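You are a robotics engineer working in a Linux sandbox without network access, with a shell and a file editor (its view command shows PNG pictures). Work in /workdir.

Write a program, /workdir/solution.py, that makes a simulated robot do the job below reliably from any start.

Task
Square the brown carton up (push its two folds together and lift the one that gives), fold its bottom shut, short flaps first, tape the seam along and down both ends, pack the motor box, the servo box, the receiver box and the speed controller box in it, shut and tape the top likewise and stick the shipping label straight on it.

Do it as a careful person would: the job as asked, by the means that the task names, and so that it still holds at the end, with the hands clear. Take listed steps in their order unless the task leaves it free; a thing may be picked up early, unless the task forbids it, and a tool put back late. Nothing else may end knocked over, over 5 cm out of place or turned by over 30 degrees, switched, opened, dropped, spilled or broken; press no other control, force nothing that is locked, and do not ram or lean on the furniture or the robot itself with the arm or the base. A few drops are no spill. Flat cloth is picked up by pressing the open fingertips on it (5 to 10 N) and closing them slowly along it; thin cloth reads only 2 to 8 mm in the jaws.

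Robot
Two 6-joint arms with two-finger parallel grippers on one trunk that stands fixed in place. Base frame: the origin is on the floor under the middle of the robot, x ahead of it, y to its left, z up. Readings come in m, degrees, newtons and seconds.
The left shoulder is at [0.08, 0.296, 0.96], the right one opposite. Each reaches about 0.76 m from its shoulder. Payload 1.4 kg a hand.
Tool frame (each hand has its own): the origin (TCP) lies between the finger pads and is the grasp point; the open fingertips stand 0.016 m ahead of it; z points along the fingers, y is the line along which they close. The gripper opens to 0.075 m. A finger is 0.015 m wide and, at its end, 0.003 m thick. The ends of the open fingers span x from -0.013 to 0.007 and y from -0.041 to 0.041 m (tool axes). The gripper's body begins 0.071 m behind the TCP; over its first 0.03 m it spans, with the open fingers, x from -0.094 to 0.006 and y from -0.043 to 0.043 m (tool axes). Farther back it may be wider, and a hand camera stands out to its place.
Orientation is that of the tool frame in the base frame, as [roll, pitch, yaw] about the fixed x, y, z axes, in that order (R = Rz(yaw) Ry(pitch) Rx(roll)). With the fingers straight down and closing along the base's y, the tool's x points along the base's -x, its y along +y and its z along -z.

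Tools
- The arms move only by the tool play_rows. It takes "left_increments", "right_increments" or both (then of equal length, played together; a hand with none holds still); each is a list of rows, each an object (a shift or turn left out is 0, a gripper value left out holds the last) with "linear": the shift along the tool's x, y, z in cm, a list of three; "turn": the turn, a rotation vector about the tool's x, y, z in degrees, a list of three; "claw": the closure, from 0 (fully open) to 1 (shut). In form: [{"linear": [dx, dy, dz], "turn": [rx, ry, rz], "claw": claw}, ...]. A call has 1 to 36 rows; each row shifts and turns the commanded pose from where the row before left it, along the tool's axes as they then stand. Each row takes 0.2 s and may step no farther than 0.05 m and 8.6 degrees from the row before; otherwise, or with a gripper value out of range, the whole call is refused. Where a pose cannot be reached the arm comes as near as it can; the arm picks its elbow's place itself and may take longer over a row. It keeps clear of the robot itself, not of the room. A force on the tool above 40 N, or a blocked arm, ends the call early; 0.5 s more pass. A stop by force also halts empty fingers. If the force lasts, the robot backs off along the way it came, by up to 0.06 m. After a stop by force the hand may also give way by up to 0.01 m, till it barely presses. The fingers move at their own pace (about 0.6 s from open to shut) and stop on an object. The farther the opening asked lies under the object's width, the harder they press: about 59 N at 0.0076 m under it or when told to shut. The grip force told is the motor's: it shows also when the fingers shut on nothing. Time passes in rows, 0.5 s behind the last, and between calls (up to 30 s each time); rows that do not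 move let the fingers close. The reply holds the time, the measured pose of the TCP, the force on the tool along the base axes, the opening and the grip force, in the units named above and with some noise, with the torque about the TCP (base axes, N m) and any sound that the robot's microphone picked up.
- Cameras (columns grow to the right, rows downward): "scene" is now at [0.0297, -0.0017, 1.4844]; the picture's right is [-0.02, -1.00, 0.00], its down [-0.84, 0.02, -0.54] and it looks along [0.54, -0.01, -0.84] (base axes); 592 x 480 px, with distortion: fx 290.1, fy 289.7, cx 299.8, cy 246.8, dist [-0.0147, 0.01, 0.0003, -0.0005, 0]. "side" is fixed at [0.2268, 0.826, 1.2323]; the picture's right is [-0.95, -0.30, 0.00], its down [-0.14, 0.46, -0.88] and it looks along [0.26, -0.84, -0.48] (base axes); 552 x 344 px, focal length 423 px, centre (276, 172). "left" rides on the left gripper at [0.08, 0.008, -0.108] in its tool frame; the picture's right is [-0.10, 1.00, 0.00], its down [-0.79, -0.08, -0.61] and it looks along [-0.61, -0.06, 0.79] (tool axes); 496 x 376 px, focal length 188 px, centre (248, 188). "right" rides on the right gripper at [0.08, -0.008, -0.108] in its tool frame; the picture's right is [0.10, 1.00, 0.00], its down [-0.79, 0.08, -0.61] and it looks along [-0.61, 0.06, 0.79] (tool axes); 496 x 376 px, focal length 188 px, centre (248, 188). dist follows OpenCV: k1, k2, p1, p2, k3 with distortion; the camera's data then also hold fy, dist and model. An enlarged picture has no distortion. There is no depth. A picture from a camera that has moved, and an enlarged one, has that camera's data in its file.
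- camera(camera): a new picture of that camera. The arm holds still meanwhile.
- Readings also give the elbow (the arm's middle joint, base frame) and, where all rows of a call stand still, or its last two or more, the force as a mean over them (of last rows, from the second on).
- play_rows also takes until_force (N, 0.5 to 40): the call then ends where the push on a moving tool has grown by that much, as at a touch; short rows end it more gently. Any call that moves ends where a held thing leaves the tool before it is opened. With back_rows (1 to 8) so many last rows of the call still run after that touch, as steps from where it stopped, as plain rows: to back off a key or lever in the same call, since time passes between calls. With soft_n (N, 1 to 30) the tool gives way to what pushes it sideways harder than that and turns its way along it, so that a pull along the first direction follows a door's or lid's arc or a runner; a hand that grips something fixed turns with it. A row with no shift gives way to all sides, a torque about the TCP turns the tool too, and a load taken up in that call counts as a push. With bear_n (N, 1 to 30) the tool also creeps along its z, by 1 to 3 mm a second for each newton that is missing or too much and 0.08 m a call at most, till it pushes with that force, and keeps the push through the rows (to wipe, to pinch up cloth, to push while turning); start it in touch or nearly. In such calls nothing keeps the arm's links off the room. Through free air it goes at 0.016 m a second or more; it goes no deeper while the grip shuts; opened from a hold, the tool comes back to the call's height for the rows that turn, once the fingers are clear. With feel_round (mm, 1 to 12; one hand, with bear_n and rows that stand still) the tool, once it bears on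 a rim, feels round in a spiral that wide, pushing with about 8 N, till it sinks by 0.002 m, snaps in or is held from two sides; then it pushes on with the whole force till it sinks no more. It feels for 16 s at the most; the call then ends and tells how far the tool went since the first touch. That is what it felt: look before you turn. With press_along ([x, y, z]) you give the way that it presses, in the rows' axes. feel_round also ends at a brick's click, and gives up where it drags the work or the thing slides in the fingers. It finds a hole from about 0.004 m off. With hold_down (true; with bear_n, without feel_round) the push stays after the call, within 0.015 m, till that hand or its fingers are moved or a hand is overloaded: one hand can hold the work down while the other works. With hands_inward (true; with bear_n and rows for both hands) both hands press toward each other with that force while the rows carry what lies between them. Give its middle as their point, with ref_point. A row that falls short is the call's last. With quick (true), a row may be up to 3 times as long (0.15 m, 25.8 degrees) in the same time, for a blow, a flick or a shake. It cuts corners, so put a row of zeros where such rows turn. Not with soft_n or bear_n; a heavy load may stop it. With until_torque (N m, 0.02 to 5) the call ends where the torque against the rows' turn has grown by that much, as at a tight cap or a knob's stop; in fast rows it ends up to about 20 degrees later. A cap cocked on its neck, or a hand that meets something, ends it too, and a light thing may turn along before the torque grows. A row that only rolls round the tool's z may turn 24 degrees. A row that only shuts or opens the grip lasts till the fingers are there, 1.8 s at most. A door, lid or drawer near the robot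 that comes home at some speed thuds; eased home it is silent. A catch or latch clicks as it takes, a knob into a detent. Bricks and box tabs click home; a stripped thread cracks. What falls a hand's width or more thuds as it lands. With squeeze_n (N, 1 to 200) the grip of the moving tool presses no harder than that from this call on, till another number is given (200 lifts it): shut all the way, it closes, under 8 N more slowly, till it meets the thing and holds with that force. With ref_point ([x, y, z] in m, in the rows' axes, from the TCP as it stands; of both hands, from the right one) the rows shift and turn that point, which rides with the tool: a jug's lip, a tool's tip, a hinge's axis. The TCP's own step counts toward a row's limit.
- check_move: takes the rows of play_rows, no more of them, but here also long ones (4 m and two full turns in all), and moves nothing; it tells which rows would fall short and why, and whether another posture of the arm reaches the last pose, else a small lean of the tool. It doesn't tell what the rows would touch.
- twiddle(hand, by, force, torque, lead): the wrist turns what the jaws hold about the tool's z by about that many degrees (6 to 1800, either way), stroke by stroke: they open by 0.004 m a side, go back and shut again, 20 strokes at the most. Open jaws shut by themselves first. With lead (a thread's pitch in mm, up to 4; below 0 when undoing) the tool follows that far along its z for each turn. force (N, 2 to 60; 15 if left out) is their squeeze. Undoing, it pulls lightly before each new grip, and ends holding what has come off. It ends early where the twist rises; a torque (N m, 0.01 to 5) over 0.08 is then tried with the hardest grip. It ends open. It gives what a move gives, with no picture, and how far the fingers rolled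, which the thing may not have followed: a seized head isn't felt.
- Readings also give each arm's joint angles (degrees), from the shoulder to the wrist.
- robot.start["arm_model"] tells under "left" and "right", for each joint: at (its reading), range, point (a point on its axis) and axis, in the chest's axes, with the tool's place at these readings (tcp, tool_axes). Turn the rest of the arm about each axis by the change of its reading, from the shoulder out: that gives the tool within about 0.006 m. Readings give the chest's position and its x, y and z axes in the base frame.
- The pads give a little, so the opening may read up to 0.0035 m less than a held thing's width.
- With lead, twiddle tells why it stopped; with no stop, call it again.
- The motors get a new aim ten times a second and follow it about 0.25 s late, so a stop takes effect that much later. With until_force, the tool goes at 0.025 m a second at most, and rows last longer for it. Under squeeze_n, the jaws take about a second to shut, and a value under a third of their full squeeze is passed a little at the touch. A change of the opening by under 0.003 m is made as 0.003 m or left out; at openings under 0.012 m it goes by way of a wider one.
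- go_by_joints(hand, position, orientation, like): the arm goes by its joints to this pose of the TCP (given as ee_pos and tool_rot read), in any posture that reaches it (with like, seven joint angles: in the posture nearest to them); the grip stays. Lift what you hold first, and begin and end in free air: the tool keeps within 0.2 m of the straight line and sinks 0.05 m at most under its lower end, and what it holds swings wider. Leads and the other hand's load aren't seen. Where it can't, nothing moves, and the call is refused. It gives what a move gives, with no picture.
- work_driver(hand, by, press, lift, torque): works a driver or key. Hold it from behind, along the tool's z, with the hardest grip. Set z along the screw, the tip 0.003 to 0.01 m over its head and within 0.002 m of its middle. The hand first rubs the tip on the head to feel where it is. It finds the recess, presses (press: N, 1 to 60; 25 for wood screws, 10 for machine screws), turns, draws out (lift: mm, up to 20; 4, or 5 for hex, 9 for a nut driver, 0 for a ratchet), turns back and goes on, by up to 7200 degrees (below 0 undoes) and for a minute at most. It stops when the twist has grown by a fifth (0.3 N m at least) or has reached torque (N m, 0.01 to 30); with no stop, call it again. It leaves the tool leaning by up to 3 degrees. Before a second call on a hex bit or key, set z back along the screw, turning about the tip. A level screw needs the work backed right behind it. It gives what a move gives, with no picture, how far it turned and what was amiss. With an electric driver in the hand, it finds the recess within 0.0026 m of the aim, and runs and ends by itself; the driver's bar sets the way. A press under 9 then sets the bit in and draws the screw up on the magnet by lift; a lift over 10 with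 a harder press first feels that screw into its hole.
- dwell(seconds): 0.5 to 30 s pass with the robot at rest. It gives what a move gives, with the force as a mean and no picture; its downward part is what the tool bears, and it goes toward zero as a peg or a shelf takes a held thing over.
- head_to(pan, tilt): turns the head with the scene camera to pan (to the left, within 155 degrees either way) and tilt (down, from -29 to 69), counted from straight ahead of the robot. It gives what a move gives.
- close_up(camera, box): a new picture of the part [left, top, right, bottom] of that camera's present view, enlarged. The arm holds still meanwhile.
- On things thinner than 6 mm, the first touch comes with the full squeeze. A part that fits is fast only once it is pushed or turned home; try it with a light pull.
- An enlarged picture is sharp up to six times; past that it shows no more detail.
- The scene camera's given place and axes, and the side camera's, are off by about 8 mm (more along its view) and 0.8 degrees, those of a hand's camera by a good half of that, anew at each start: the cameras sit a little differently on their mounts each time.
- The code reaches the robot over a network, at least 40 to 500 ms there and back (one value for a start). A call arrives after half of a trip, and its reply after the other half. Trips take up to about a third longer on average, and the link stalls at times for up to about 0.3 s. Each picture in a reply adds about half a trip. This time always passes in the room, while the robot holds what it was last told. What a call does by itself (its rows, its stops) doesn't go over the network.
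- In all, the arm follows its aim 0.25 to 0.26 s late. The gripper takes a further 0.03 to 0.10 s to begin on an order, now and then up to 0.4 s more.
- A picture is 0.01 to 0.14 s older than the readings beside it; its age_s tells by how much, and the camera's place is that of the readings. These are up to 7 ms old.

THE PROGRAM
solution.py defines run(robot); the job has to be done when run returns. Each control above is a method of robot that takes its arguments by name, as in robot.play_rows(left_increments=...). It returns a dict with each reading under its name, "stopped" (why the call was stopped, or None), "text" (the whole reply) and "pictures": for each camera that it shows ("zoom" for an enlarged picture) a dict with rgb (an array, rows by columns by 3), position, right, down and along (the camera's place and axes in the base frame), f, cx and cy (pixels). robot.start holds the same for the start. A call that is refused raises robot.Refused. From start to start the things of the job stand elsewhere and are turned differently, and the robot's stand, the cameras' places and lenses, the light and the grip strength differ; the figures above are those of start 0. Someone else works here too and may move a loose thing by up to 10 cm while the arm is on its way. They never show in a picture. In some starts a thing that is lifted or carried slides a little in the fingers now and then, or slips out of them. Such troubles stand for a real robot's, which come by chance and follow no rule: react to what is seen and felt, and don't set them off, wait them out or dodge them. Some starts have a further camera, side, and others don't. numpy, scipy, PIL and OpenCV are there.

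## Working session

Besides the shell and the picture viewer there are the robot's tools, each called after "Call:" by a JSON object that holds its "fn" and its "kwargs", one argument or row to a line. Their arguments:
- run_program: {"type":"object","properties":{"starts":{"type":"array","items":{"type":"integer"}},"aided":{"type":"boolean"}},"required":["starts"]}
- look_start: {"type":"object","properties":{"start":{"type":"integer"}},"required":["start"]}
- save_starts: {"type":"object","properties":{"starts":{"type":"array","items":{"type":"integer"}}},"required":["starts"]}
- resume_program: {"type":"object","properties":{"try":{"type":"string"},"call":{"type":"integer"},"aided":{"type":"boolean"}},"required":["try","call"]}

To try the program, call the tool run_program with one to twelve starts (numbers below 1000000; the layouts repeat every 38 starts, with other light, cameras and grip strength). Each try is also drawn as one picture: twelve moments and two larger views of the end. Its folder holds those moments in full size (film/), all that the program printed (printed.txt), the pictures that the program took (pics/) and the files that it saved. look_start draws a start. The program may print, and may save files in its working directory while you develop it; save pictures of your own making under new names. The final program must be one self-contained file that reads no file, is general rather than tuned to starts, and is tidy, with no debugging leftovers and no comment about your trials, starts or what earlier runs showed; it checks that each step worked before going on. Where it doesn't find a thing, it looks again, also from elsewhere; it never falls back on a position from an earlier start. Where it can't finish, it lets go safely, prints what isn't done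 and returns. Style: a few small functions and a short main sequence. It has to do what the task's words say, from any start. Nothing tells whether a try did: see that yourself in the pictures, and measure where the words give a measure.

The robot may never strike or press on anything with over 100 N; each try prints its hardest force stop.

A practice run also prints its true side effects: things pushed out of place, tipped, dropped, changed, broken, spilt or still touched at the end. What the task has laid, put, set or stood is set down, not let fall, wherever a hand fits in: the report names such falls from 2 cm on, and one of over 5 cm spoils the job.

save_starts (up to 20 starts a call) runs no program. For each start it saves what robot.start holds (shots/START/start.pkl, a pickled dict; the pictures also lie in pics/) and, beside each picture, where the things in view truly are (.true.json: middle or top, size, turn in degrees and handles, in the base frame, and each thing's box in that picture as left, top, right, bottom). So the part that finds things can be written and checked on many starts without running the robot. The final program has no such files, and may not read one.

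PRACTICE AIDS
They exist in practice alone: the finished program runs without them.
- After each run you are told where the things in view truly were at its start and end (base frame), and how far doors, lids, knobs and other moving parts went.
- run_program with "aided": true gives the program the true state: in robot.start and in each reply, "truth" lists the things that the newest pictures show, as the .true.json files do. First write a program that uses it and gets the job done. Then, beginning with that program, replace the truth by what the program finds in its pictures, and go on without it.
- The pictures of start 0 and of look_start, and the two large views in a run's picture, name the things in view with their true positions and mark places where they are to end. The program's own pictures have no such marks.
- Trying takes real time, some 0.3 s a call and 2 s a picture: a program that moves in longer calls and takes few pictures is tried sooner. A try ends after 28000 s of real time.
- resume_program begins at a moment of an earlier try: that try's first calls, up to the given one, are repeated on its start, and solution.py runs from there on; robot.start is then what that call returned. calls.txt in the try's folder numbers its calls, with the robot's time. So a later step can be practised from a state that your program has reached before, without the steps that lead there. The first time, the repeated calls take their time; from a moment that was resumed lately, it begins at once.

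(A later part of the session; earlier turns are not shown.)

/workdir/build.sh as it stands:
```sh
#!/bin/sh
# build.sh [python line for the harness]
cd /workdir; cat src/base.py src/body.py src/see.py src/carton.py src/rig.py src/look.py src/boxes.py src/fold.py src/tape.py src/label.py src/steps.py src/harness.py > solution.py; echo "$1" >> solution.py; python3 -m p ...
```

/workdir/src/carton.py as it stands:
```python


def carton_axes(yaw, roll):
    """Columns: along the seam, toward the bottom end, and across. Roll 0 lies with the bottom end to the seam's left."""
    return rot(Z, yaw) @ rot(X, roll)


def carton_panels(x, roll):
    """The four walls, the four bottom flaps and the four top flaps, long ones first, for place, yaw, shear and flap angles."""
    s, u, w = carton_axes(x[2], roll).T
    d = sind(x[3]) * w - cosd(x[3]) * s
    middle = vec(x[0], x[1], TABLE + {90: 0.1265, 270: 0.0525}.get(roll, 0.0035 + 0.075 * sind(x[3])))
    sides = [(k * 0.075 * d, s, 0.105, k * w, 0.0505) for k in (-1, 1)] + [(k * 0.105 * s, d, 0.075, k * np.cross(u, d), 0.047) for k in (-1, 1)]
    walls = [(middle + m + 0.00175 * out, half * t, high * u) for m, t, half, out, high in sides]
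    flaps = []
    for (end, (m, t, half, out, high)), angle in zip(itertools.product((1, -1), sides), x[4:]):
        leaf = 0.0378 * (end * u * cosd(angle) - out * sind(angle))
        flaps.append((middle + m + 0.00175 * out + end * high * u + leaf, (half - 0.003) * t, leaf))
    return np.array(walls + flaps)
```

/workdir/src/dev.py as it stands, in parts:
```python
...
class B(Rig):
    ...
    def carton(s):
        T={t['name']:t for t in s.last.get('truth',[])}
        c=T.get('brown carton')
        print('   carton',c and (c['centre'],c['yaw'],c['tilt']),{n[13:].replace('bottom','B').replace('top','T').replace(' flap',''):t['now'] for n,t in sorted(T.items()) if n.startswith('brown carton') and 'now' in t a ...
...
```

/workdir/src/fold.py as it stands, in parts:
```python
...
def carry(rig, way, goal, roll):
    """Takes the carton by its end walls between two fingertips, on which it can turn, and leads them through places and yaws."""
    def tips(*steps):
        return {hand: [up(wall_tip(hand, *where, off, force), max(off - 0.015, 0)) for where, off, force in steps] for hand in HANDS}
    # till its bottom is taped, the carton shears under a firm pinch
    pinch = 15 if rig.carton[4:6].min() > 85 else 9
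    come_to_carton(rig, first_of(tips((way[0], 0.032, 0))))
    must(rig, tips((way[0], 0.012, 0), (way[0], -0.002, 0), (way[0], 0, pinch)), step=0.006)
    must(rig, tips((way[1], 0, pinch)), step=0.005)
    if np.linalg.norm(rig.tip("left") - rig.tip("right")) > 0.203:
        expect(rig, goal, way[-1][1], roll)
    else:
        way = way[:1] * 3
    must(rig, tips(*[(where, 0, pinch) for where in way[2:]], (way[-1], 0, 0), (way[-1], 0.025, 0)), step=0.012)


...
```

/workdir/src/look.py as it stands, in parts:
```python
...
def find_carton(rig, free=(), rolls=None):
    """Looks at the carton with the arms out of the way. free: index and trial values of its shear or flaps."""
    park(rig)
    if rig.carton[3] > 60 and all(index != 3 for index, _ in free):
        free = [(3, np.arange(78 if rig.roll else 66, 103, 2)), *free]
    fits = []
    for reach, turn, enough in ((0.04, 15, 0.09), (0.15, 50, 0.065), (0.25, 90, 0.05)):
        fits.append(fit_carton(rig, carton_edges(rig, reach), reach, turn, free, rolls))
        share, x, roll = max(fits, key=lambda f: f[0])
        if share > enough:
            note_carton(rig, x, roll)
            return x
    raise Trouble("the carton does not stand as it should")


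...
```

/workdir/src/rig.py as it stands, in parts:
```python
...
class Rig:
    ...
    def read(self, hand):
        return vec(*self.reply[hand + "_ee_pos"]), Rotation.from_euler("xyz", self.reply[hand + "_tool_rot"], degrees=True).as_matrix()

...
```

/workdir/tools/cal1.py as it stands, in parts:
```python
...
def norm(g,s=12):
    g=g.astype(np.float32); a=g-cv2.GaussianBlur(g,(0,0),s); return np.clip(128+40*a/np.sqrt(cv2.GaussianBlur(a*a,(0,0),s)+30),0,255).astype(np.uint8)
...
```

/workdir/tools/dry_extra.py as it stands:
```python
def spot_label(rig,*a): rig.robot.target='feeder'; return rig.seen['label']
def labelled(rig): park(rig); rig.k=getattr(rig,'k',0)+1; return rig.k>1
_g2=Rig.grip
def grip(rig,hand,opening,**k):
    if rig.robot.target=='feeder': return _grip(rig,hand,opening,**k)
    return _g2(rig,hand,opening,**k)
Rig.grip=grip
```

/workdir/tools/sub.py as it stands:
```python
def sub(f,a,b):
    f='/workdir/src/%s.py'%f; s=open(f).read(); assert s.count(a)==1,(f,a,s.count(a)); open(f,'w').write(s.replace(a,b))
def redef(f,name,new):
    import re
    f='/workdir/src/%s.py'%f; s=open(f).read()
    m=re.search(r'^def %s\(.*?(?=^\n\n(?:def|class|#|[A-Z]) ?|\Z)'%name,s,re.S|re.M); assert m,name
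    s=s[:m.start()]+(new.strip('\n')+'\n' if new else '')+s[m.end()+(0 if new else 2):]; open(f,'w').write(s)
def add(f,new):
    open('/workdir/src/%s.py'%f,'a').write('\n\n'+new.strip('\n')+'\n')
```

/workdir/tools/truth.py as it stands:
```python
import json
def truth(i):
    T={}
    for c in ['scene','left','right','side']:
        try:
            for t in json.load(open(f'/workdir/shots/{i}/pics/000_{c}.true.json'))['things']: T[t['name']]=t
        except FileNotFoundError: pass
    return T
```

```bash
cd /workdir; python3 - <<'E'
exec(open('/workdir/tools/sub.py').read())
sub('fold','pinch = 15 if rig.carton[4:6].min() > 85 else 9','pinch = 15 if rig.carton[4:6].min() > 85 else 10 if rig.roll else 13')
sub('look','''        if share > enough:
''','''        if share > enough and (reach > 0.04 or np.linalg.norm(x[:2] - rig.carton[:2]) < 0.03):
''')
E
./build.sh "ROLLS=1"; sed -n 1,200p tools/dry.py | head -70
```

```text
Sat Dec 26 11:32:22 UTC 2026
import sys,time,traceback,glob,pickle,os
sys.path.insert(0,'/workdir/tools')
from truth import truth
exec(''.join(open('/workdir/src/%s.py'%n).read() for n in 'base body see carton rig look boxes fold tape label steps'.split() if os.path.exists('/workdir/src/%s.py'%n)).replace('> 0.203','> 0'))
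np.set_printoptions(precision=3,suppress=True,linewidth=200,legacy='1.25')
class Fake:
    Refused=RuntimeError
    def __init__(s):
        s.P={h:pose_at(h,AWAY) for h in HANDS}; s.g={h:OPEN for h in HANDS}; s.width=0; s.calls=0; s.worst={}; s.start=s.reply()
    def reply(s):
        r=dict(stopped=None,text='heard: rip',clock=0)
        for h in HANDS: r.update({h+'_ee_pos':s.P[h][0],h+'_tool_rot':Rotation.from_matrix(s.P[h][1]).as_euler('xyz',degrees=True),h+'_contact_force':[0,0,0],h+'_finger_gap':s.g[h]})
        return r
    def dwell(s,**k): return s.reply()
    def low(s,key,v):
        if v<s.worst.get(key,(9,))[0]: s.worst[key]=(v,[f.name for f in traceback.extract_stack() if f.filename=='<string>' and f.name not in ('<lambda>','must','move','persist','act','<module>')][-2:])
    def play_rows(s,left_increments=None,right_increments=None,**k):
        s.calls+=1; rig=s.rig; Q={}; n=len(left_increments or right_increments)
        for h,rows in (('left',left_increments),('right',right_increments)):
            Q[h]=[]
            for r in rows or [None]*n:
                if r:
                    p,R=s.P[h]; s.P[h]=p+R@vec(*r['linear'])/100,R@Rotation.from_rotvec(r['turn'],degrees=True).as_matrix()
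                    if 'claw' in r: s.g[h]=max(OPEN*(1-r['claw']),s.width if h==s.hand else 0) if s.width else OPEN*(1-r['claw'])
                Q[h].append(joints_for(h,*s.P[h]))
        s.width=0; B={h:arm_balls(h,np.array(Q[h]),s.g[h],rig.load[h]) for h in HANDS}
        for h,rows in (('left',left_increments),('right',right_increments)):
            if rows:
                s.low('joint'+h[0],margin(np.array(Q[h]))/1000)
                s.low('fixed',clearance(B[h],FIXED).min())
                for name,parts in rig.things.items():
                    if name not in ('table','carton',s.target): s.low(name,clearance(B[h],parts).min())
                nl=len(rig.load[h]); s.low('table',clearance(B[h][:,14:B[h].shape[1]-nl],[TABLE_BLOCK]).min())
        D=np.array([cdist(l[:,:3],r[:,:3])-l[:,3:]-r[:,3] for l,r in zip(B['left'],B['right'])]); s.low('arms',D.min())
        if VERB>1 and D.min()<LIM: print('  arms',s.calls,round(1000*D.min()),np.unravel_index(D.argmin(),D.shape),D.shape,'L' if left_increments else '','R' if right_increments else '')
        return s.reply()
def world(i):
    T=truth(i); robot=Fake(); rig=robot.rig=Rig(robot); robot.target=None
    pic=pickle.load(open(f'/workdir/shots/{i}/start.pkl','rb'))['pictures']['scene']; E=pickle.load(open('/workdir/v/lay.pkl','rb'))[i]
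    rig.edges=E['edges']; rig.things['card']=[E['card']]; rig.things['bench']=side_bench(*rig.edges[:2])
    for n in BOXES: note(rig,n,(vec(*E[n][0]),rot(Z,E[n][1]),vec(*BOXES[n][0])))
    note(rig,'label',(vec(*E['label'][0]),rot(Z,wrap(E['label'][1]+90,180))))
    G=rot(Z,E['gun'][1]); note(rig,'tape gun',(vec(*E['gun'][0])+G@vec(0.1415,-0.0505,0),G))
    c,y=E['carton']; note_carton(rig,np.r_[(vec(*c)+0.075*rot(Z,y)@X)[:2],y+180,2,np.zeros(8)],0)
    return rig
Rig.picture=lambda rig,*a: rig
def find(rig,name,pictures=None): return note(rig,name,rig.seen[name])
def fit_carton(rig,*a): return 1,rig.carton,rig.roll
def carton_edges(*a): pass
def spot_slide(*a): return 0.0
def spot_box(rig,name,floor): rig.robot.target=name; return rig.seen[name]
def spot_handle(rig,gun): rig.robot.target='tape gun'; return gun
_grip=Rig.grip
def grip(rig,hand,opening,**k):
    t=rig.robot.target
    if opening==0 and t: rig.robot.hand=hand; rig.robot.width={'tape gun':0.022,'label':0.0001}.get(t) or 2*rig.seen[t][2][1]
    return _grip(rig,hand,opening,**k)
Rig.grip=grip
def in_carton(rig,name): rig.travel('right',slot_way(rig,name)[0]); return name not in rig.things
def taped(rig): park(rig); return rig.carton[upper_flaps(rig,0)].min()>85 and far_end_picture(rig)
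_roller_at=roller_at
def roller_at(rig,along,height,tilt,*f): return _roller_at(rig,along,height,tilt)
_rp=roller_place
def roller_place(rig):
    w=rig.pose; rig.pose=rig.aim; r=_rp(rig); del rig.pose; return r
_shift=shift_box
def shift_box(rig,name,w):
    a=rig.seen[name][0]; r=_shift(rig,name,w); LOG.append(name[:3]+('%s>%s'%((a[:2]*100).round().astype(int),(r[0][:2]*100).round().astype(int)) if r else '!')); return r
if os.path.exists('/workdir/tools/dry_extra.py'): exec(open('/workdir/tools/dry_extra.py').read())
_order=Rig.order
```

```bash
cd /workdir; ls; wc -l src/*; cat build.sh
```

```text
__pycache__
build.sh
exp
old
pics
runs
shots
solution.py
src
start0
tools
v
   152 src/base.py
    85 src/body.py
   199 src/boxes.py
    19 src/carton.py
    76 src/dev.py
   119 src/dev_old.py
   310 src/fold.py
   129 src/harness.py
    86 src/label.py
   203 src/look.py
   187 src/rig.py
   277 src/see.py
     3 src/steps.py
   320 src/tape.py
    75 src/vision0.py
  2240 total
#!/bin/sh
# build.sh [python line for the harness]
cd /workdir; cat src/base.py src/body.py src/see.py src/carton.py src/rig.py src/look.py src/boxes.py src/fold.py src/tape.py src/label.py src/steps.py src/harness.py > solution.py; echo "$1" >> solution.py; python3 -m py_compile solution.py; date
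```

```bash
cd /workdir; cat src/base.py src/body.py src/carton.py
```

```text
import copy
import functools
import itertools

import numpy as np
import cv2
from scipy.optimize import least_squares, minimize
from scipy.spatial import cKDTree
from scipy.spatial.distance import cdist
from scipy.spatial.transform import Rotation, Slerp

TABLE = 0.72
HANDS = ("left", "right")
OTHER = {"left": "right", "right": "left"}
SIDE = {"left": 1.0, "right": -1.0}
X, Y, Z = np.eye(3)
DOWN = np.diag([-1.0, 1.0, -1.0])
CUBE = np.array([(i, j, k) for i in (-1, 1) for j in (-1, 1) for k in (-1, 1)], float)
# name: half sizes, and the colour's hue, its spread, its least saturation and its least brightness
BOXES = {"motor box": ((0.028, 0.026, 0.019), (221, 22, 0.3, 0.1)),
         "servo box": ((0.0375, 0.0225, 0.015), (358, 13, 0.45, 0.1)),
         "receiver box": ((0.040, 0.024, 0.012), (280, 35, 0.25, 0.1)),
         "speed controller box": ((0.045, 0.025, 0.014), (21, 10, 0.64, 0.46))}
# where each box goes in the carton (across and along), and how far from its middle it is held
SLOTS = {"speed controller box": (-0.031, 0.052, -0.016), "servo box": (0.031, 0.06, -0.017),
         "receiver box": (-0.031, -0.049, 0.027), "motor box": (0.031, -0.021, 0.011)}
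LABEL = np.array([0.057, 0.038, 0.0])
FEEDER_TOP = 0.795
# the height of the upper long flaps' hinges, bottom up (roll 90) and upright (270)
HINGE = {90: 0.897, 270: 0.823}
# the contrast under which an edge counts less, and what an edge costs that the picture does not show
FAINT, UNSEEN = 0.02, 0.06
# the tape gun, in axes at its roller: x from the handle to the roller, y toward the roll
HUB_PLACE = np.array([-0.105, 0.061, 0.0])
GUN_BLOCKS = np.array([((-0.105, 0.061, 0), (0.062, 0.062, 0.03)), ((-0.225, 0.033, 0), (0.062, 0.0105, 0.016)), ((-0.02, 0.02, 0), (0.04, 0.045, 0.03))])
GUN_BALLS = np.array([(0, 0, z, 0.014) for z in (-0.015, 0, 0.015)] + [(-0.04, 0.02, 0, 0.029)] + [(x, 0.033, 0, 0.02) for x in (-0.18, -0.22, -0.25, -0.28)]
                     + [(-0.105 + 0.035 * np.cos(t), 0.061 + 0.035 * np.sin(t), 0, 0.029) for t in np.arange(0, 6.2, 0.785)])
OPEN = 0.075
# the squeeze for the card boxes, which a full one would crush
GENTLE, FULL = 15, 200
TIP = np.array([0.0005, 0.0, 0.0155])
FINGER = np.array([(x, y, z) for xs, thick, z in (((-0.0048, 0.0058), 0.0021, 0.015), ((-0.0267, 0.006), 0.0066, -0.01))
                   for x in xs for y in (0.0004, 0.0004 + thick)])
STIFFNESS = np.array([350.0, 400, 350, 14, 14, 12])
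FLEX = np.array([0, -0.055, -0.008, -0.5, 0, 0])
JOINT_LOW = np.array([-148.0, -88, 22, -88, 2, -118])
JOINT_HIGH = np.array([173.0, 118, 175, 88, 178, 118])
CAMERA_DOUBT = np.array([0.6, 0.6, 0.6, 6, 6, 6])
ARM_DOUBT = np.array([0.7, 0.7, 0.7, 2.5, 2.5, 2.5, 8, 8, 8])
# a usual working posture, and how far the tool then lies from its reading, in millimetres
USUAL, USUAL_SHIFT = np.array([14.0, 43, 92, 45, 90, 14]), np.array([2.0, 0, -1])
# postures: out of the head camera's way, and those in which the fingertips stand out against the table
AWAY = np.array([-85.0, 0, 95, 80, 90, 0])
SHOWN = [(2, 44, 91, 38, 39, 53), (15, 57, 70, 75, 54, 14), (35, 34, 65, 72, 68, 1), (2, 47, 91, 54, 17, 7),
         (14, -13, 145, -6, 33, -61), (4, 6, 139, -16, 31, 41), (-1, 14, 149, -34, 23, 55), (14, 45, 71, 64, 83, 89),
         (79, 44, 83, 16, 168, -41), (75, 65, 62, 9, 157, -47), (59, 58, 109, -67, 143, -106), (71, 21, 139, -8, 163, -81)]


class Trouble(Exception):
    """A step could not be done."""


def sind(degrees):
    return np.sin(np.radians(degrees))


def cosd(degrees):
    return np.cos(np.radians(degrees))


def vec(*a):
    return np.array(a, float)


def unit(v):
    return np.asarray(v, float) / np.linalg.norm(v)


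def rot(axis, degrees):
    return Rotation.from_rotvec(np.multiply.outer(np.radians(degrees), unit(axis))).as_matrix()


def turn_of(R):
    return Rotation.from_matrix(R).as_rotvec(degrees=True)


def heading(v):
    return np.degrees(np.arctan2(v[1], v[0]))


def wrap(a, period=360.0):
    return (a + period / 2) % period - period / 2


def frame(z, x=None, y=None):
    """Tool orientation with the fingers along z and its x (or y) axis as near as possible to the one given."""
    z = unit(z)
    if x is None:
        x = np.cross(y, z)
    x = unit(x - (x @ z) * z)
    return np.column_stack([x, np.cross(z, x), z])


def leaning(toward, tilt, roll):
    """Tool orientation with the fingers down and the wrist tilted toward a compass direction."""
    return rot(rot(Z, toward) @ Y, tilt) @ rot(Z, roll) @ DOWN


def joints_for(hand, p, R):
    """The six joint angles for a tool pose; the arm is stretched out when it is too far."""
    s = SIDE[hand]
    w = p - 0.1663 * R[:, 2] - 0.044 * R[:, 0] - vec(0.06, 0.3 * s, 0.96)
    pan = np.degrees(np.arctan2(w[1], w[0]))
    local = rot(Z, -pan) @ R
    swing = np.degrees(np.arcsin(np.clip(local[1, 2], -1, 1)))
    pitch = np.arctan2(-local[2, 2], local[0, 2])
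    rest = (rot(Y, np.degrees(pitch)) @ rot(Z, swing)).T @ local
    roll = np.degrees(np.arctan2(rest[2, 1], rest[1, 1]))
    r, h = np.hypot(w[0], w[1]) - 0.02 - 0.074 * np.cos(pitch), w[2] + 0.074 * np.sin(pitch)
    upper, fore = 0.264, np.hypot(0.245, 0.06)
    bend = np.arccos(np.clip((r * r + h * h - upper ** 2 - fore ** 2) / (2 * upper * fore), -1, 1))
    shoulder = np.degrees(np.arctan2(r, h) - np.arctan2(fore * np.sin(bend), upper + fore * np.cos(bend)))
    elbow = np.degrees(bend + np.arctan2(0.06, 0.245))
    return vec(-s * pan, shoulder, elbow, np.degrees(pitch) - shoulder - elbow + 90, 90 + s * swing, -s * roll)


def margin(q):
    """Degrees left to the nearest limit of a joint."""
    return min((q - JOINT_LOW).min(), (JOINT_HIGH - q).min())


def leeway(postures):
    """The reach that the arm has left, a degree to a joint's limit counting as 4 mm."""
    return min(0.004 * margin(postures), 0.516 * (cosd(4) - cosd((postures[:, 2].min() - 13.8) / 2)))


def links(hand, q):
    """Origins and axes of the upper arm, the forearm, the wrist link and the tool, for one or many postures."""
    s, q = SIDE[hand], np.transpose(q)
    plane = rot(Z, -s * q[0])
    upper = plane @ rot(Y, q[1])
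    fore = upper @ rot(Y, q[2] - 90)
    link = fore @ rot(Y, q[3])
    R = link @ rot(Z, s * (q[4] - 90)) @ rot(Y, 90) @ rot(Z, -s * q[5])
    elbow = vec(0.06, 0.3 * s, 0.96) + plane @ (0.02 * X) + upper @ (0.264 * Z)
    knuckle = elbow + fore @ vec(0.245, 0, 0.06)
    wrist = knuckle + link @ (0.074 * X)
    return (elbow, upper), (knuckle, fore), (wrist, link), (wrist + R @ vec(0.044, 0, 0.1663), R)


def pose_at(hand, q):
    return links(hand, q)[-1]


LEVEL = np.eye(3)
TABLE_BLOCK = vec(0.6, 0.1, 0.36), LEVEL, vec(0.5, 0.8, 0.36)
FIXED = [(vec(0.04, 0, 0.5), LEVEL, vec(0.123, 0.44, 0.358)), (vec(-0.06, 0, 1.2), LEVEL, vec(0.04, 0.04, 0.4)),
         (vec(0.045, 0.3, 0.9), LEVEL, vec(0.062, 0.062, 0.052)), (vec(0.045, -0.3, 0.9), LEVEL, vec(0.062, 0.062, 0.052)),
         (vec(1.1, 0, 1.0), LEVEL, vec(0.2, 1.0, 0.5))]


def side_bench(front, right):
    """Blocks for the higher bench beyond the table's right edge and for what stands on it."""
    return [(vec(front + back + 0.4, right - aside - 0.4, (top + 0.87) / 2), LEVEL, vec(0.4, 0.4, (top - 0.87) / 2))
            for back, aside, top in ((0.175, 0.012, 0.93), (0.26, 0.02, 1.1), (0.16, 0.17, 1.5))]


UNKNOWN = [(vec(0.6, 0.1, 0.38), LEVEL, vec(0.45, 0.8, 0.385)), (vec(0.6, 0.5, 0.4), LEVEL, vec(0.28, 0.3, 0.4)),
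           (vec(0.8, 0.05, 0.85), LEVEL, vec(0.18, 0.4, 0.13)), *side_bench(0.2, -0.38)]


def arm_balls(hand, q, gap=0.0, load=()):
    """The arm in one or many postures as balls (x, y, z, radius), fingers first, with what it holds last."""
    tool = [(-0.003, y * (gap / 2 + 0.002), 0.010, 0.006) for y in (-1, 1)]
    tool += [(x, y * (gap / 2 + 0.003), z, 0.010) for y in (-1, 1)
             for x, z in ((-0.005, -0.008), (-0.004, -0.03), (-0.024, -0.03), (-0.004, -0.055), (-0.03, -0.055), (-0.052, -0.055))]
    tool += [(x, y, -0.086, 0.017) for x in (-0.011, -0.044, -0.077) for y in (-0.028, 0, 0.028)]
    tool += [(-0.044, 0, z, 0.033) for z in (-0.115, -0.14, -0.166)]
    tool += [(0.02, 0, -0.125, 0.008), (0.05, 0, -0.122, 0.008), (0.088, 0, -0.118, 0.02)]
    wrist = [(0, 0, 0.062, 0.038), (-0.04, 0, 0.045, 0.035), (-0.074, 0, 0, 0.045)]
    fore = [(-t, 0, 0, 0.04) for t in (0.05, 0.1, 0.15, 0.2)]
    upper = [(0, 0, 0, 0.05), (0, 0, -0.08, 0.045)]
    frames = links(hand, np.atleast_2d(q))
    balls = []
    for k, local in ((3, tool), (2, wrist), (1, fore), (0, upper), (3, load)):
        (p, R), local = frames[k], np.reshape(local, (-1, 4))
        middles = p[:, None] + local[:, :3] @ R.transpose(0, 2, 1)
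        balls.append(np.concatenate([middles, np.broadcast_to(local[:, 3:], middles.shape[:2] + (1,))], axis=2))
    return np.concatenate(balls, axis=1)


def clearance(balls, blocks, others=None):
    """For each posture, the least distance from its balls to any block (middle, axes, half sizes) or other ball."""
    least = np.ones(balls.shape[:-1])
    for middle, axes, half in blocks:
        out = np.abs((balls[..., :3] - middle) @ axes) - half
        least = np.minimum(least, np.linalg.norm(np.maximum(out, 0), axis=-1) + np.minimum(out.max(axis=-1), 0))
    if others is not None:
        apart = cdist(balls[..., :3].reshape(-1, 3), others[:, :3]) - others[:, 3]
        least = np.minimum(least, apart.min(axis=1).reshape(least.shape))
    return (least - balls[..., 3]).min(axis=-1)


def stride(a, b, step=2.0):
    return np.linspace(a, b, int(np.abs(b - a).max() / step) + 2)


def find_route(start, goal, room, keep=0.025):
    """Postures from start to goal, joined by straight lines in the joints, along which room(postures) stays clear."""
    ends = np.array([start, goal])
    tight = np.minimum(room(ends) - 0.002, keep)

    def free(a, b):
        way = stride(a, b)
        need = np.min([t + 0.0008 * np.abs(way - end).max(axis=1) for t, end in zip(tight, ends)], axis=0)
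        return (room(way) >= np.minimum(need, keep)).all()
    if free(start, goal):
        return [start, goal]
    dice = np.random.default_rng(0)
    trees = [[start]], [[goal]]
    for turn in range(1500):
        grown, other = trees[turn % 2], trees[1 - turn % 2]
        aim = np.clip(start + (goal - start) * dice.uniform() + dice.normal(0, 15 + turn / 25, 6), JOINT_LOW + 8, JOINT_HIGH - 8)
        way = min(grown, key=lambda w: np.linalg.norm(w[-1] - aim))
        aim = way[-1] + (aim - way[-1]) * min(1, 30 / np.linalg.norm(aim - way[-1]))
        if not free(way[-1], aim):
            continue
        grown.append(way + [aim])
        back = min(other, key=lambda w: np.linalg.norm(w[-1] - aim))
        if free(aim, back[-1]):
            way = (way + [aim] + back[::-1])[::1 - 2 * (turn % 2)]
            short, k = [start], 0
            while k < len(way) - 1:
                k = next(j for j in range(len(way) - 1, k, -1) if j == k + 1 or free(way[k], way[j]))
                short.append(way[k])
            return short
    raise Trouble("no free way for the arm")


def carton_axes(yaw, roll):
    """Columns: along the seam, toward the bottom end, and across. Roll 0 lies with the bottom end to the seam's left."""
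    return rot(Z, yaw) @ rot(X, roll)


def carton_panels(x, roll):
    """The four walls, the four bottom flaps and the four top flaps, long ones first, for place, yaw, shear and flap angles."""
    s, u, w = carton_axes(x[2], roll).T
    d = sind(x[3]) * w - cosd(x[3]) * s
    middle = vec(x[0], x[1], TABLE + {90: 0.1265, 270: 0.0525}.get(roll, 0.0035 + 0.075 * sind(x[3])))
    sides = [(k * 0.075 * d, s, 0.105, k * w, 0.0505) for k in (-1, 1)] + [(k * 0.105 * s, d, 0.075, k * np.cross(u, d), 0.047) for k in (-1, 1)]
    walls = [(middle + m + 0.00175 * out, half * t, high * u) for m, t, half, out, high in sides]
    flaps = []
    for (end, (m, t, half, out, high)), angle in zip(itertools.product((1, -1), sides), x[4:]):
        leaf = 0.0378 * (end * u * cosd(angle) - out * sind(angle))
        flaps.append((middle + m + 0.00175 * out + end * high * u + leaf, (half - 0.003) * t, leaf))
    return np.array(walls + flaps)
```

```bash
cd /workdir; (python3 tools/dry.py > /tmp/dry.out 2>&1 &) ; cat src/rig.py src/look.py
```

```text
def between(a, b, t):
    return a[0] + (b[0] - a[0]) * t, a[1] @ Rotation.from_rotvec(t * turn_of(a[1].T @ b[1]), degrees=True).as_matrix()


def jacobian(hand, q, point):
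    """How a point of the tool (in tool axes) shifts for each joint's turn, in metres a radian."""
    def place(q):
        p, R = pose_at(hand, q)
        return p + R @ point
    return np.column_stack([place(q + 0.01 * d) - place(q) for d in np.eye(6)]) / np.radians(0.01)


def nudged(hand, pose, by):
    """A pose after the joints have turned by so many degrees."""
    q = joints_for(hand, *pose)
    p, R = pose_at(hand, q + by)
    return pose[0] + p - pose_at(hand, q)[0], R


def loaded(hand, pose, force, point=TIP):
    """The aim that leaves the soft arm at this pose while it pushes with this force."""
    if not np.any(force):
        return pose
    return nudged(hand, pose, np.degrees(jacobian(hand, joints_for(hand, *pose), point).T @ force / STIFFNESS))


def at(place, R, point=TIP):
    """The tool pose that brings a point of the tool to a place."""
    return place - R @ point, R


def up(pose, by):
    return pose[0] + by * Z, pose[1]


def sag(hand, q):
    """How far the links give under their own weight, as degrees in each joint."""
    (elbow, _), (knuckle, _), (wrist, _), (p, R) = links(hand, q + np.vstack([np.zeros(6), 0.01 * np.eye(6)]))
    energy = (5.9 * (p + R @ vec(-0.035, 0, -0.1)) + 4.4 * wrist + 9.8 * knuckle + 11.8 * elbow)[:, 2]
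    return FLEX * (energy[1:] - energy[0]) / np.radians(0.01)


def true_pose(hand, q, error):
    """Where the tool is for a posture (with its sag), given the joints' zero errors and the arm's shift in millimetres."""
    p, R = pose_at(hand, q + error[:6])
    return p + error[6:] / 1000, R


def remounted(pic, error, read=(np.zeros(3), LEVEL), true=(np.zeros(3), LEVEL)):
    """A picture whose camera is corrected for the error of its mount (degrees, millimetres) and of the hand that bears it."""
    turn = true[1] @ Rotation.from_rotvec(error[:3], degrees=True).as_matrix() @ read[1].T
    position = true[0] + true[1] @ (read[1].T @ (vec(*pic["position"]) - read[0]) + error[3:] / 1000)
    return dict(pic, position=position, **{key: turn @ pic[key] for key in ("right", "down", "along")})


class Rig:
    """The robot, with its poses and pictures corrected by the calibration, and what it knows of the things round it."""

    def __init__(self, robot):
        self.robot, self.reply, self.view = robot, robot.start, None
        self.error = {hand: np.zeros(9) for hand in HANDS}
        self.mount = {camera: np.zeros(6) for camera in HANDS + ("scene",)}
        self.sent = {hand: self.read(hand) for hand in HANDS}
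        self.seen, self.things, self.load = {}, {"table": [TABLE_BLOCK]}, {hand: () for hand in HANDS}
        self.edges = self.carton = self.roll = self.station = self.seam = self.home = self.rest = None
        self.taken, self.heard = {}, ""
        self.weight = {hand: (0.0, TIP) for hand in HANDS}

    def read(self, hand):
        return vec(*self.reply[hand + "_ee_pos"]), Rotation.from_euler("xyz", self.reply[hand + "_tool_rot"], degrees=True).as_matrix()

    def posture(self, hand, pose):
        q = joints_for(hand, *pose)
        return q + sag(hand, q)

    def joints(self, hand, pose):
        """The joint readings (and the sag) that go with a true pose."""
        return joints_for(hand, pose[0] - self.error[hand][6:] / 1000, pose[1]) - self.error[hand][:6]

    def pose(self, hand):
        return true_pose(hand, self.posture(hand, self.read(hand)), self.error[hand])

    def aim(self, hand):
        pose = true_pose(hand, self.posture(hand, self.sent[hand]), self.error[hand])
        return loaded(hand, pose, -self.weight[hand][0] * Z, self.weight[hand][1])

    def order(self, hand, pose):
        q = self.joints(hand, loaded(hand, pose, self.weight[hand][0] * Z, self.weight[hand][1]))
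        if margin(q) < -5:
            raise Trouble("the %s hand cannot reach %s" % (hand, pose[0].round(2)))
        return pose_at(hand, q - sag(hand, q))

    def tip(self, hand):
        p, R = self.pose(hand)
        return p + R @ TIP

    def force(self, hand):
        return vec(*self.reply[hand + "_contact_force"])

    def gap(self, hand):
        return self.reply[hand + "_finger_gap"]

    def move(self, ways, step=0.035, turn=7.0, claw=None, **options):
        """Leads one or both hands through way points, in step with each other. Tells whether it ran to the end."""
        count = max(len(way) for way in ways.values())
        ways = {hand: [self.sent[hand]] + [self.order(hand, way[min(k, len(way) - 1)]) for k in range(count)] for hand, way in ways.items()}
        poses = {hand: [] for hand in ways}
        for k in range(count):
            rows = int(np.ceil(max([1.0] + [max(np.linalg.norm(w[k + 1][0] - w[k][0]) / step,
                                                np.linalg.norm(turn_of(w[k][1].T @ w[k + 1][1])) / turn) for w in ways.values()])))
            for hand, w in ways.items():
                poses[hand] += [between(w[k], w[k + 1], (i + 1) / rows) for i in range(rows)]
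        for first in range(0, len(poses[hand]), 36):
            call, before = {}, dict(self.sent)
            for hand in ways:
                call[hand + "_increments"] = rows = []
                for p, R in poses[hand][first:first + 36]:
                    p0, R0 = self.sent[hand]
                    rows.append({"linear": (100 * R0.T @ (p - p0)).tolist(), "turn": turn_of(R0.T @ R).tolist()})
                    if claw is not None:
                        rows[-1]["claw"] = float(claw)
                    self.sent[hand] = p, R
            try:
                self.reply = self.robot.play_rows(**call, **options)
            except self.robot.Refused as refusal:
                self.sent = before
                raise Trouble("a move was refused (%s)" % refusal)
            self.heard += "".join(self.reply["text"].partition("heard:")[2].splitlines()[:1])
            if self.reply["stopped"] or "out of reach" in self.reply["text"]:
                self.sent.update({hand: self.read(hand) for hand in (HANDS if self.reply["stopped"] else ways)})
                return False
        return True

    def settle(self, goals):
        """Makes up for what the joints' friction has left of the way to a pose in free air."""
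        return self.move({hand: [nudged(hand, self.aim(hand), self.joints(hand, goal) - self.joints(hand, self.pose(hand)))] for hand, goal in goals.items()})

    def grip(self, hand, opening, **options):
        return self.move({hand: [self.aim(hand)]}, claw=1 - opening / OPEN, **options)

    def balls(self, hand, q=None, gap=None):
        q = self.joints(hand, self.pose(hand)) if q is None else q
        balls = arm_balls(hand, q + self.error[hand][:6], self.gap(hand) if gap is None else gap, self.load[hand])
        return balls + np.r_[self.error[hand][6:] / 1000, 0]

    def room(self, hand, gap=None, but=()):
        """A function that tells how much room the arm has in given postures, with all else as it stands now."""
        other = self.balls(OTHER[hand])[0] + (0, 0, 0, 0.012)
        blocks = FIXED + [block for name, parts in self.things.items() if name not in but for block in parts]
        return lambda q: clearance(self.balls(hand, q, gap), blocks, None if OTHER[hand] in but else other)

    def ease(self, hand, poses, gap=None, but=()):
        """The least room or reach that the arm has left in these poses."""
        postures = np.array([self.joints(hand, pose) for pose in poses])
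        spare = leeway(postures)
        return spare if spare < 0 else min(spare, self.room(hand, gap, but)(postures).min())

    def route(self, hand, goal, gap=None):
        self.order(hand, goal)
        way = find_route(self.joints(hand, self.aim(hand)), self.joints(hand, goal), self.room(hand, max(self.gap(hand), gap or 0)))
        return [true_pose(hand, q, self.error[hand]) for a, b in zip(way, way[1:]) for q in stride(a, b, 6.0)[1:]]

    def travel(self, hand, goal, then=(), opening=None):
        """Takes a hand through free air to a pose, and straight on through further ones."""
        claw = None if opening is None else 1 - opening / OPEN
        way = self.route(hand, goal, opening) + list(then)
        if not self.move({hand: way}, step=0.045, turn=8.0, claw=claw):
            raise Trouble("the %s arm was stopped on its way" % hand)
        if np.linalg.norm(self.pose(hand)[0] - way[-1][0]) > 0.007 and not self.weight[hand][0]:
            self.sent[hand] = self.order(hand, self.pose(hand))
            self.move({hand: way[-1:]})

    def picture(self, camera, place=None, half=None):
        """A new picture, enlarged round a place if one is given, with a mask of what the arms leave to be seen."""
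        if place is None:
            pic = self.robot.camera(camera=camera)["pictures"][camera]
        else:
            box = frame_round(self.view if camera == "scene" else self.picture(camera), place, half)
            pic = self.robot.close_up(camera=camera, box=box.tolist())["pictures"]["zoom"]
        pic = remounted(pic, self.mount[camera], *([] if camera == "scene" else [self.read(camera), self.pose(camera)]))
        pic["shown"] = np.ones(pic["rgb"].shape[:2], np.uint8)
        for ball in np.concatenate([self.balls(hand)[0] for hand in HANDS]):
            if pixel_size(pic, ball[:3]) * pic["f"] > 0.04 + ball[3]:
                cv2.circle(pic["shown"], np.int32(project(pic, ball[:3])[0]).tolist(), int((ball[3] + 0.003) / pixel_size(pic, ball[:3])), 0, -1)
        return pic


def panel_block(panel):
    middle, u, v = panel
    return middle, np.column_stack([unit(u), unit(v), unit(np.cross(u, v))]), vec(np.linalg.norm(u), np.linalg.norm(v), 0.002)


def note(rig, name, found):
    """Remembers where a thing is, and the blocks that the arms must keep out of."""
    rig.seen[name] = found
    if name == "tape gun":
        rig.things[name] = [(found[0] + found[1] @ middle, found[1], half) for middle, half in GUN_BLOCKS]
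    elif name == "label":
        rig.things["feeder"] = [(found[0] + found[1] @ vec(0.015, 0, -0.037), found[1], vec(0.073, 0.06, 0.039))]
    else:
        rig.things[name] = [found]
    return found


def park(rig, hands=HANDS):
    for hand in hands:
        if np.abs(joints_for(hand, *rig.pose(hand)) - AWAY).max() > 8:
            rig.travel(hand, pose_at(hand, AWAY))


def table_views(rig):
    park(rig)
    return [rig.picture("scene", vec(x, y, TABLE), 0.36) for x, y in ((0.43, -0.22), (0.47, 0.1), (0.47, 0.45))]


def other_views(rig):
    """Pictures of the whole table, from the head and then from each hand."""
    yield from table_views(rig)
    for x, y in itertools.product((0.3, 0.68), (-0.3, -0.05, 0.2, 0.5)):
        yield rig.picture("scene", vec(x, y, TABLE), 0.26)
    for hand, y in itertools.product(HANDS, (0.35, 0.1)):
        rig.travel(hand, (vec(0.3, y * SIDE[hand], 1.02), rot(Y, -20) @ DOWN))
        pic = rig.picture(hand)
        park(rig)
        yield pic


def find(rig, name, pictures=None):
    """Looks for the gun, the label or a box: in the pictures given or where it was last, and then elsewhere."""
    spot = {"tape gun": spot_gun, "label": spot_label}.get(name, lambda pic: spot_box(pic, name))
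    if pictures is None:
        pictures = [rig.picture("scene", rig.things.get(name, [rig.seen[name]])[0][0], 0.24 if name == "tape gun" else 0.16)]
    for pic in itertools.chain(pictures, other_views(rig)):
        found = spot(pic)
        if found is not None:
            return note(rig, name, found)
    raise Trouble("the %s is not to be seen" % name)


def note_carton(rig, x, roll):
    rig.carton, rig.roll = x, roll
    rig.things["carton"] = [panel_block(panel) for panel in carton_panels(x, roll)]


def carton_edges(rig, reach):
    place = vec(*rig.carton[:2], TABLE + 0.05)
    return Edges(rig.picture("scene", place, 0.26 + reach / 2), place)


def fit_carton(rig, edges, reach, turn, free=(), rolls=None):
    """How well the carton's edges are borne out, with its values and roll, for the best fit near those expected."""
    starts = [rig.carton.copy() for _ in range(4 if free else 1)]
    for (index, values), k in itertools.product(free, (1, 2, 3)):
        starts[k][index] = values[(len(values) - 1) * (k - 1) * 2 // 5]
    fits = [(*edges.fit(lambda x: carton_panels(x, roll), starts, reach, turn, free), roll) for roll in rolls or [rig.roll]]
    x, _, share, roll = max(fits, key=lambda f: f[1])
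    return share, x, roll


def find_carton(rig, free=(), rolls=None):
    """Looks at the carton with the arms out of the way. free: index and trial values of its shear or flaps."""
    park(rig)
    if rig.carton[3] > 60 and all(index != 3 for index, _ in free):
        free = [(3, np.arange(78 if rig.roll else 66, 103, 2)), *free]
    fits = []
    for reach, turn, enough in ((0.04, 15, 0.09), (0.15, 50, 0.065), (0.25, 90, 0.05)):
        fits.append(fit_carton(rig, carton_edges(rig, reach), reach, turn, free, rolls))
        share, x, roll = max(fits, key=lambda f: f[0])
        if share > enough and (reach > 0.04 or np.linalg.norm(x[:2] - rig.carton[:2]) < 0.03):
            note_carton(rig, x, roll)
            return x
    raise Trouble("the carton does not stand as it should")


def follow_carton(rig, reach):
    """Looks at the carton past the arms, and tells how far it has shifted."""
    before, edges = rig.carton, carton_edges(rig, reach)
    near, far = fit_carton(rig, edges, 0.01, 4), fit_carton(rig, edges, reach, 10)
    share, x, roll = far if far[0] > max(1.5 * near[0], 0.03) else near
    if share > 0.025:
        note_carton(rig, x, roll)
    return np.linalg.norm(rig.carton[:2] - before[:2])


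def survey(rig):
    pictures = table_views(rig)
    rig.edges, card = spot_table(rig.picture("scene", vec(0.5, 0.1, TABLE), 0.8))
    for name in ("tape gun", "label", *BOXES):
        find(rig, name, pictures)
    middle = vec(0.47, 0.1, TABLE)
    note_carton(rig, Edges(pictures[1], middle).fit(lambda x: carton_panels(x, 0), [np.r_[middle[:2], 90, 2, np.zeros(8)]], 0.17, 180)[0], 0)
    rig.things["card"], rig.things["bench"] = [card], side_bench(*rig.edges[:2])
    rig.things.pop("unknown", None)


def fingertip_misfit(pic, pose, gap, pixels):
    """In millimetres."""
    tips = pose[0] + ((FINGER[:4].mean(axis=0) + gap / 2 * Y) * [(1, -1, 1), (1, 1, 1)]) @ pose[1].T
    return ((project(pic, tips) - pixels) * 1000 * pixel_size(pic, pose[0])).ravel()


def show_fingers(rig, hand):
    """Shows the open fingers to the head camera in many postures, and sets the hand's own camera by them."""
    sightings = []
    for posture in SHOWN:
        rig.travel(hand, pose_at(hand, vec(*posture)), opening=OPEN)
        pose, gap = rig.pose(hand), rig.gap(hand)
        pic = rig.picture("scene", pose[0], 0.11)
        pixels = spot_fingertips(pic, pose, gap, 36)
        if pixels is not None:
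            sightings.append((hand, rig.posture(hand, rig.read(hand)), pic, gap, pixels))
        if not rig.mount[hand].any():
            own = rig.picture(hand, pose[0] + pose[1] @ TIP, 0.065)
            pixels = spot_fingertips(own, pose, gap, 14)
            if pixels is not None:
                rig.mount[hand] = least_squares(lambda e: np.r_[fingertip_misfit(remounted(own, e, pose, pose), pose, gap, pixels) / 0.3,
                                                                e / CAMERA_DOUBT * 2], np.zeros(6)).x
    park(rig, [hand])
    if len(sightings) < 7:
        raise Trouble("the %s fingers are not to be seen" % hand)
    return sightings


def adjust(rig, sightings, touches):
    """Fits the head camera's place and the arms' errors to the fingertips seen and the table felt."""
    def misfit(x):
        error = dict(zip(HANDS, x[6:].reshape(2, 9)))
        seen = [fingertip_misfit(remounted(pic, x[:6]), true_pose(hand, q, error[hand]), *rest) for hand, q, pic, *rest in sightings]
        felt = [1000 * (lowest(true_pose(hand, q, error[hand])) - height) for hand, q, height in touches]
        usual = [1000 * (true_pose(hand, q + sag(hand, q), error[hand])[0] - pose_at(hand, q)[0]) - USUAL_SHIFT for hand in HANDS for q in [USUAL]]
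        return np.r_[np.ravel(seen) / 0.6, np.ravel(felt) / 0.6, np.ravel(usual) / 2.5, x / np.r_[CAMERA_DOUBT, ARM_DOUBT, ARM_DOUBT]]
    x = least_squares(misfit, np.zeros(24), method="lm").x
    x = least_squares(misfit, x, loss="soft_l1", f_scale=2, max_nfev=8).x
    rig.mount["scene"], rig.error = x[:6], dict(zip(HANDS, x[6:].reshape(2, 9)))


def lowest(pose):
    """The height of the lowest corner of the shut fingertips."""
    return pose[0][2] + (np.vstack([FINGER[:4], FINGER[:4] * (1, -1, 1)]) @ pose[1][2]).min()


def table_spots(rig, wish, edge=0.04):
    """Places on the table, the nearest to a wish first."""
    front, right, left = rig.edges
    spots = np.array(list(itertools.product(np.arange(front + edge, 0.66, 0.015), np.arange(right + edge, left - edge, 0.015), [TABLE])))
    return spots[np.argsort(np.linalg.norm(spots[:, :2] - wish[:2], axis=1))]


def feel_down(rig, hand, pose, first):
    """Lowers the hand in small steps from so far over a pose till it bears on something. Tells how far the arm has given."""
    rig.move({hand: [up(pose, first)]})
    idle = rig.force(hand)[2]
    for height in np.arange(first - 0.0025, -0.026, -0.0025):
        if rig.reply["stopped"]:
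            break
        rig.move({hand: [up(pose, height)]})
        if rig.force(hand)[2] > idle + 8:
            return 0.0012 * (rig.force(hand)[2] - idle) * np.sum((pose[0][:2] - (0.06, 0.3 * SIDE[hand])) ** 2)
    raise Trouble("the table is not to be felt")


def touch_table(rig, hand, wish):
    """Sets the shut fingertips lightly on a free spot of the table. Tells the posture and the height that it stands for."""
    for spot in table_spots(rig, wish):
        pose = at(spot, rot(Z, heading(spot - vec(0.06, 0.3 * SIDE[hand], 0))) @ rot(Y, -120 * max(wish[0] - 0.4, 0)) @ DOWN)
        if rig.ease(hand, [pose, up(pose, 0.05)], 0, ["table"]) > 0.03:
            rig.travel(hand, up(pose, 0.05), opening=0)
            give = feel_down(rig, hand, pose, 0.018)
            touch = hand, rig.posture(hand, rig.read(hand)), TABLE - give
            rig.move({hand: [up(pose, 0.05)]})
            return [touch]
    return []


def calibrate(rig):
    rig.reply = rig.robot.head_to(pan=10, tilt=55)
    rig.things["unknown"] = UNKNOWN
    park(rig)
    rig.view = rig.picture("scene")
    sightings = [sighting for hand in HANDS for sighting in show_fingers(rig, hand)]
    adjust(rig, sightings, [])
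    survey(rig)
    touches = []
    for hand in HANDS:
        touches += touch_table(rig, hand, vec(0.3, 0.33 * SIDE[hand])) + touch_table(rig, hand, vec(0.58, 0.15 * SIDE[hand]))
        park(rig, [hand])
    adjust(rig, sightings, touches)
    survey(rig)
```

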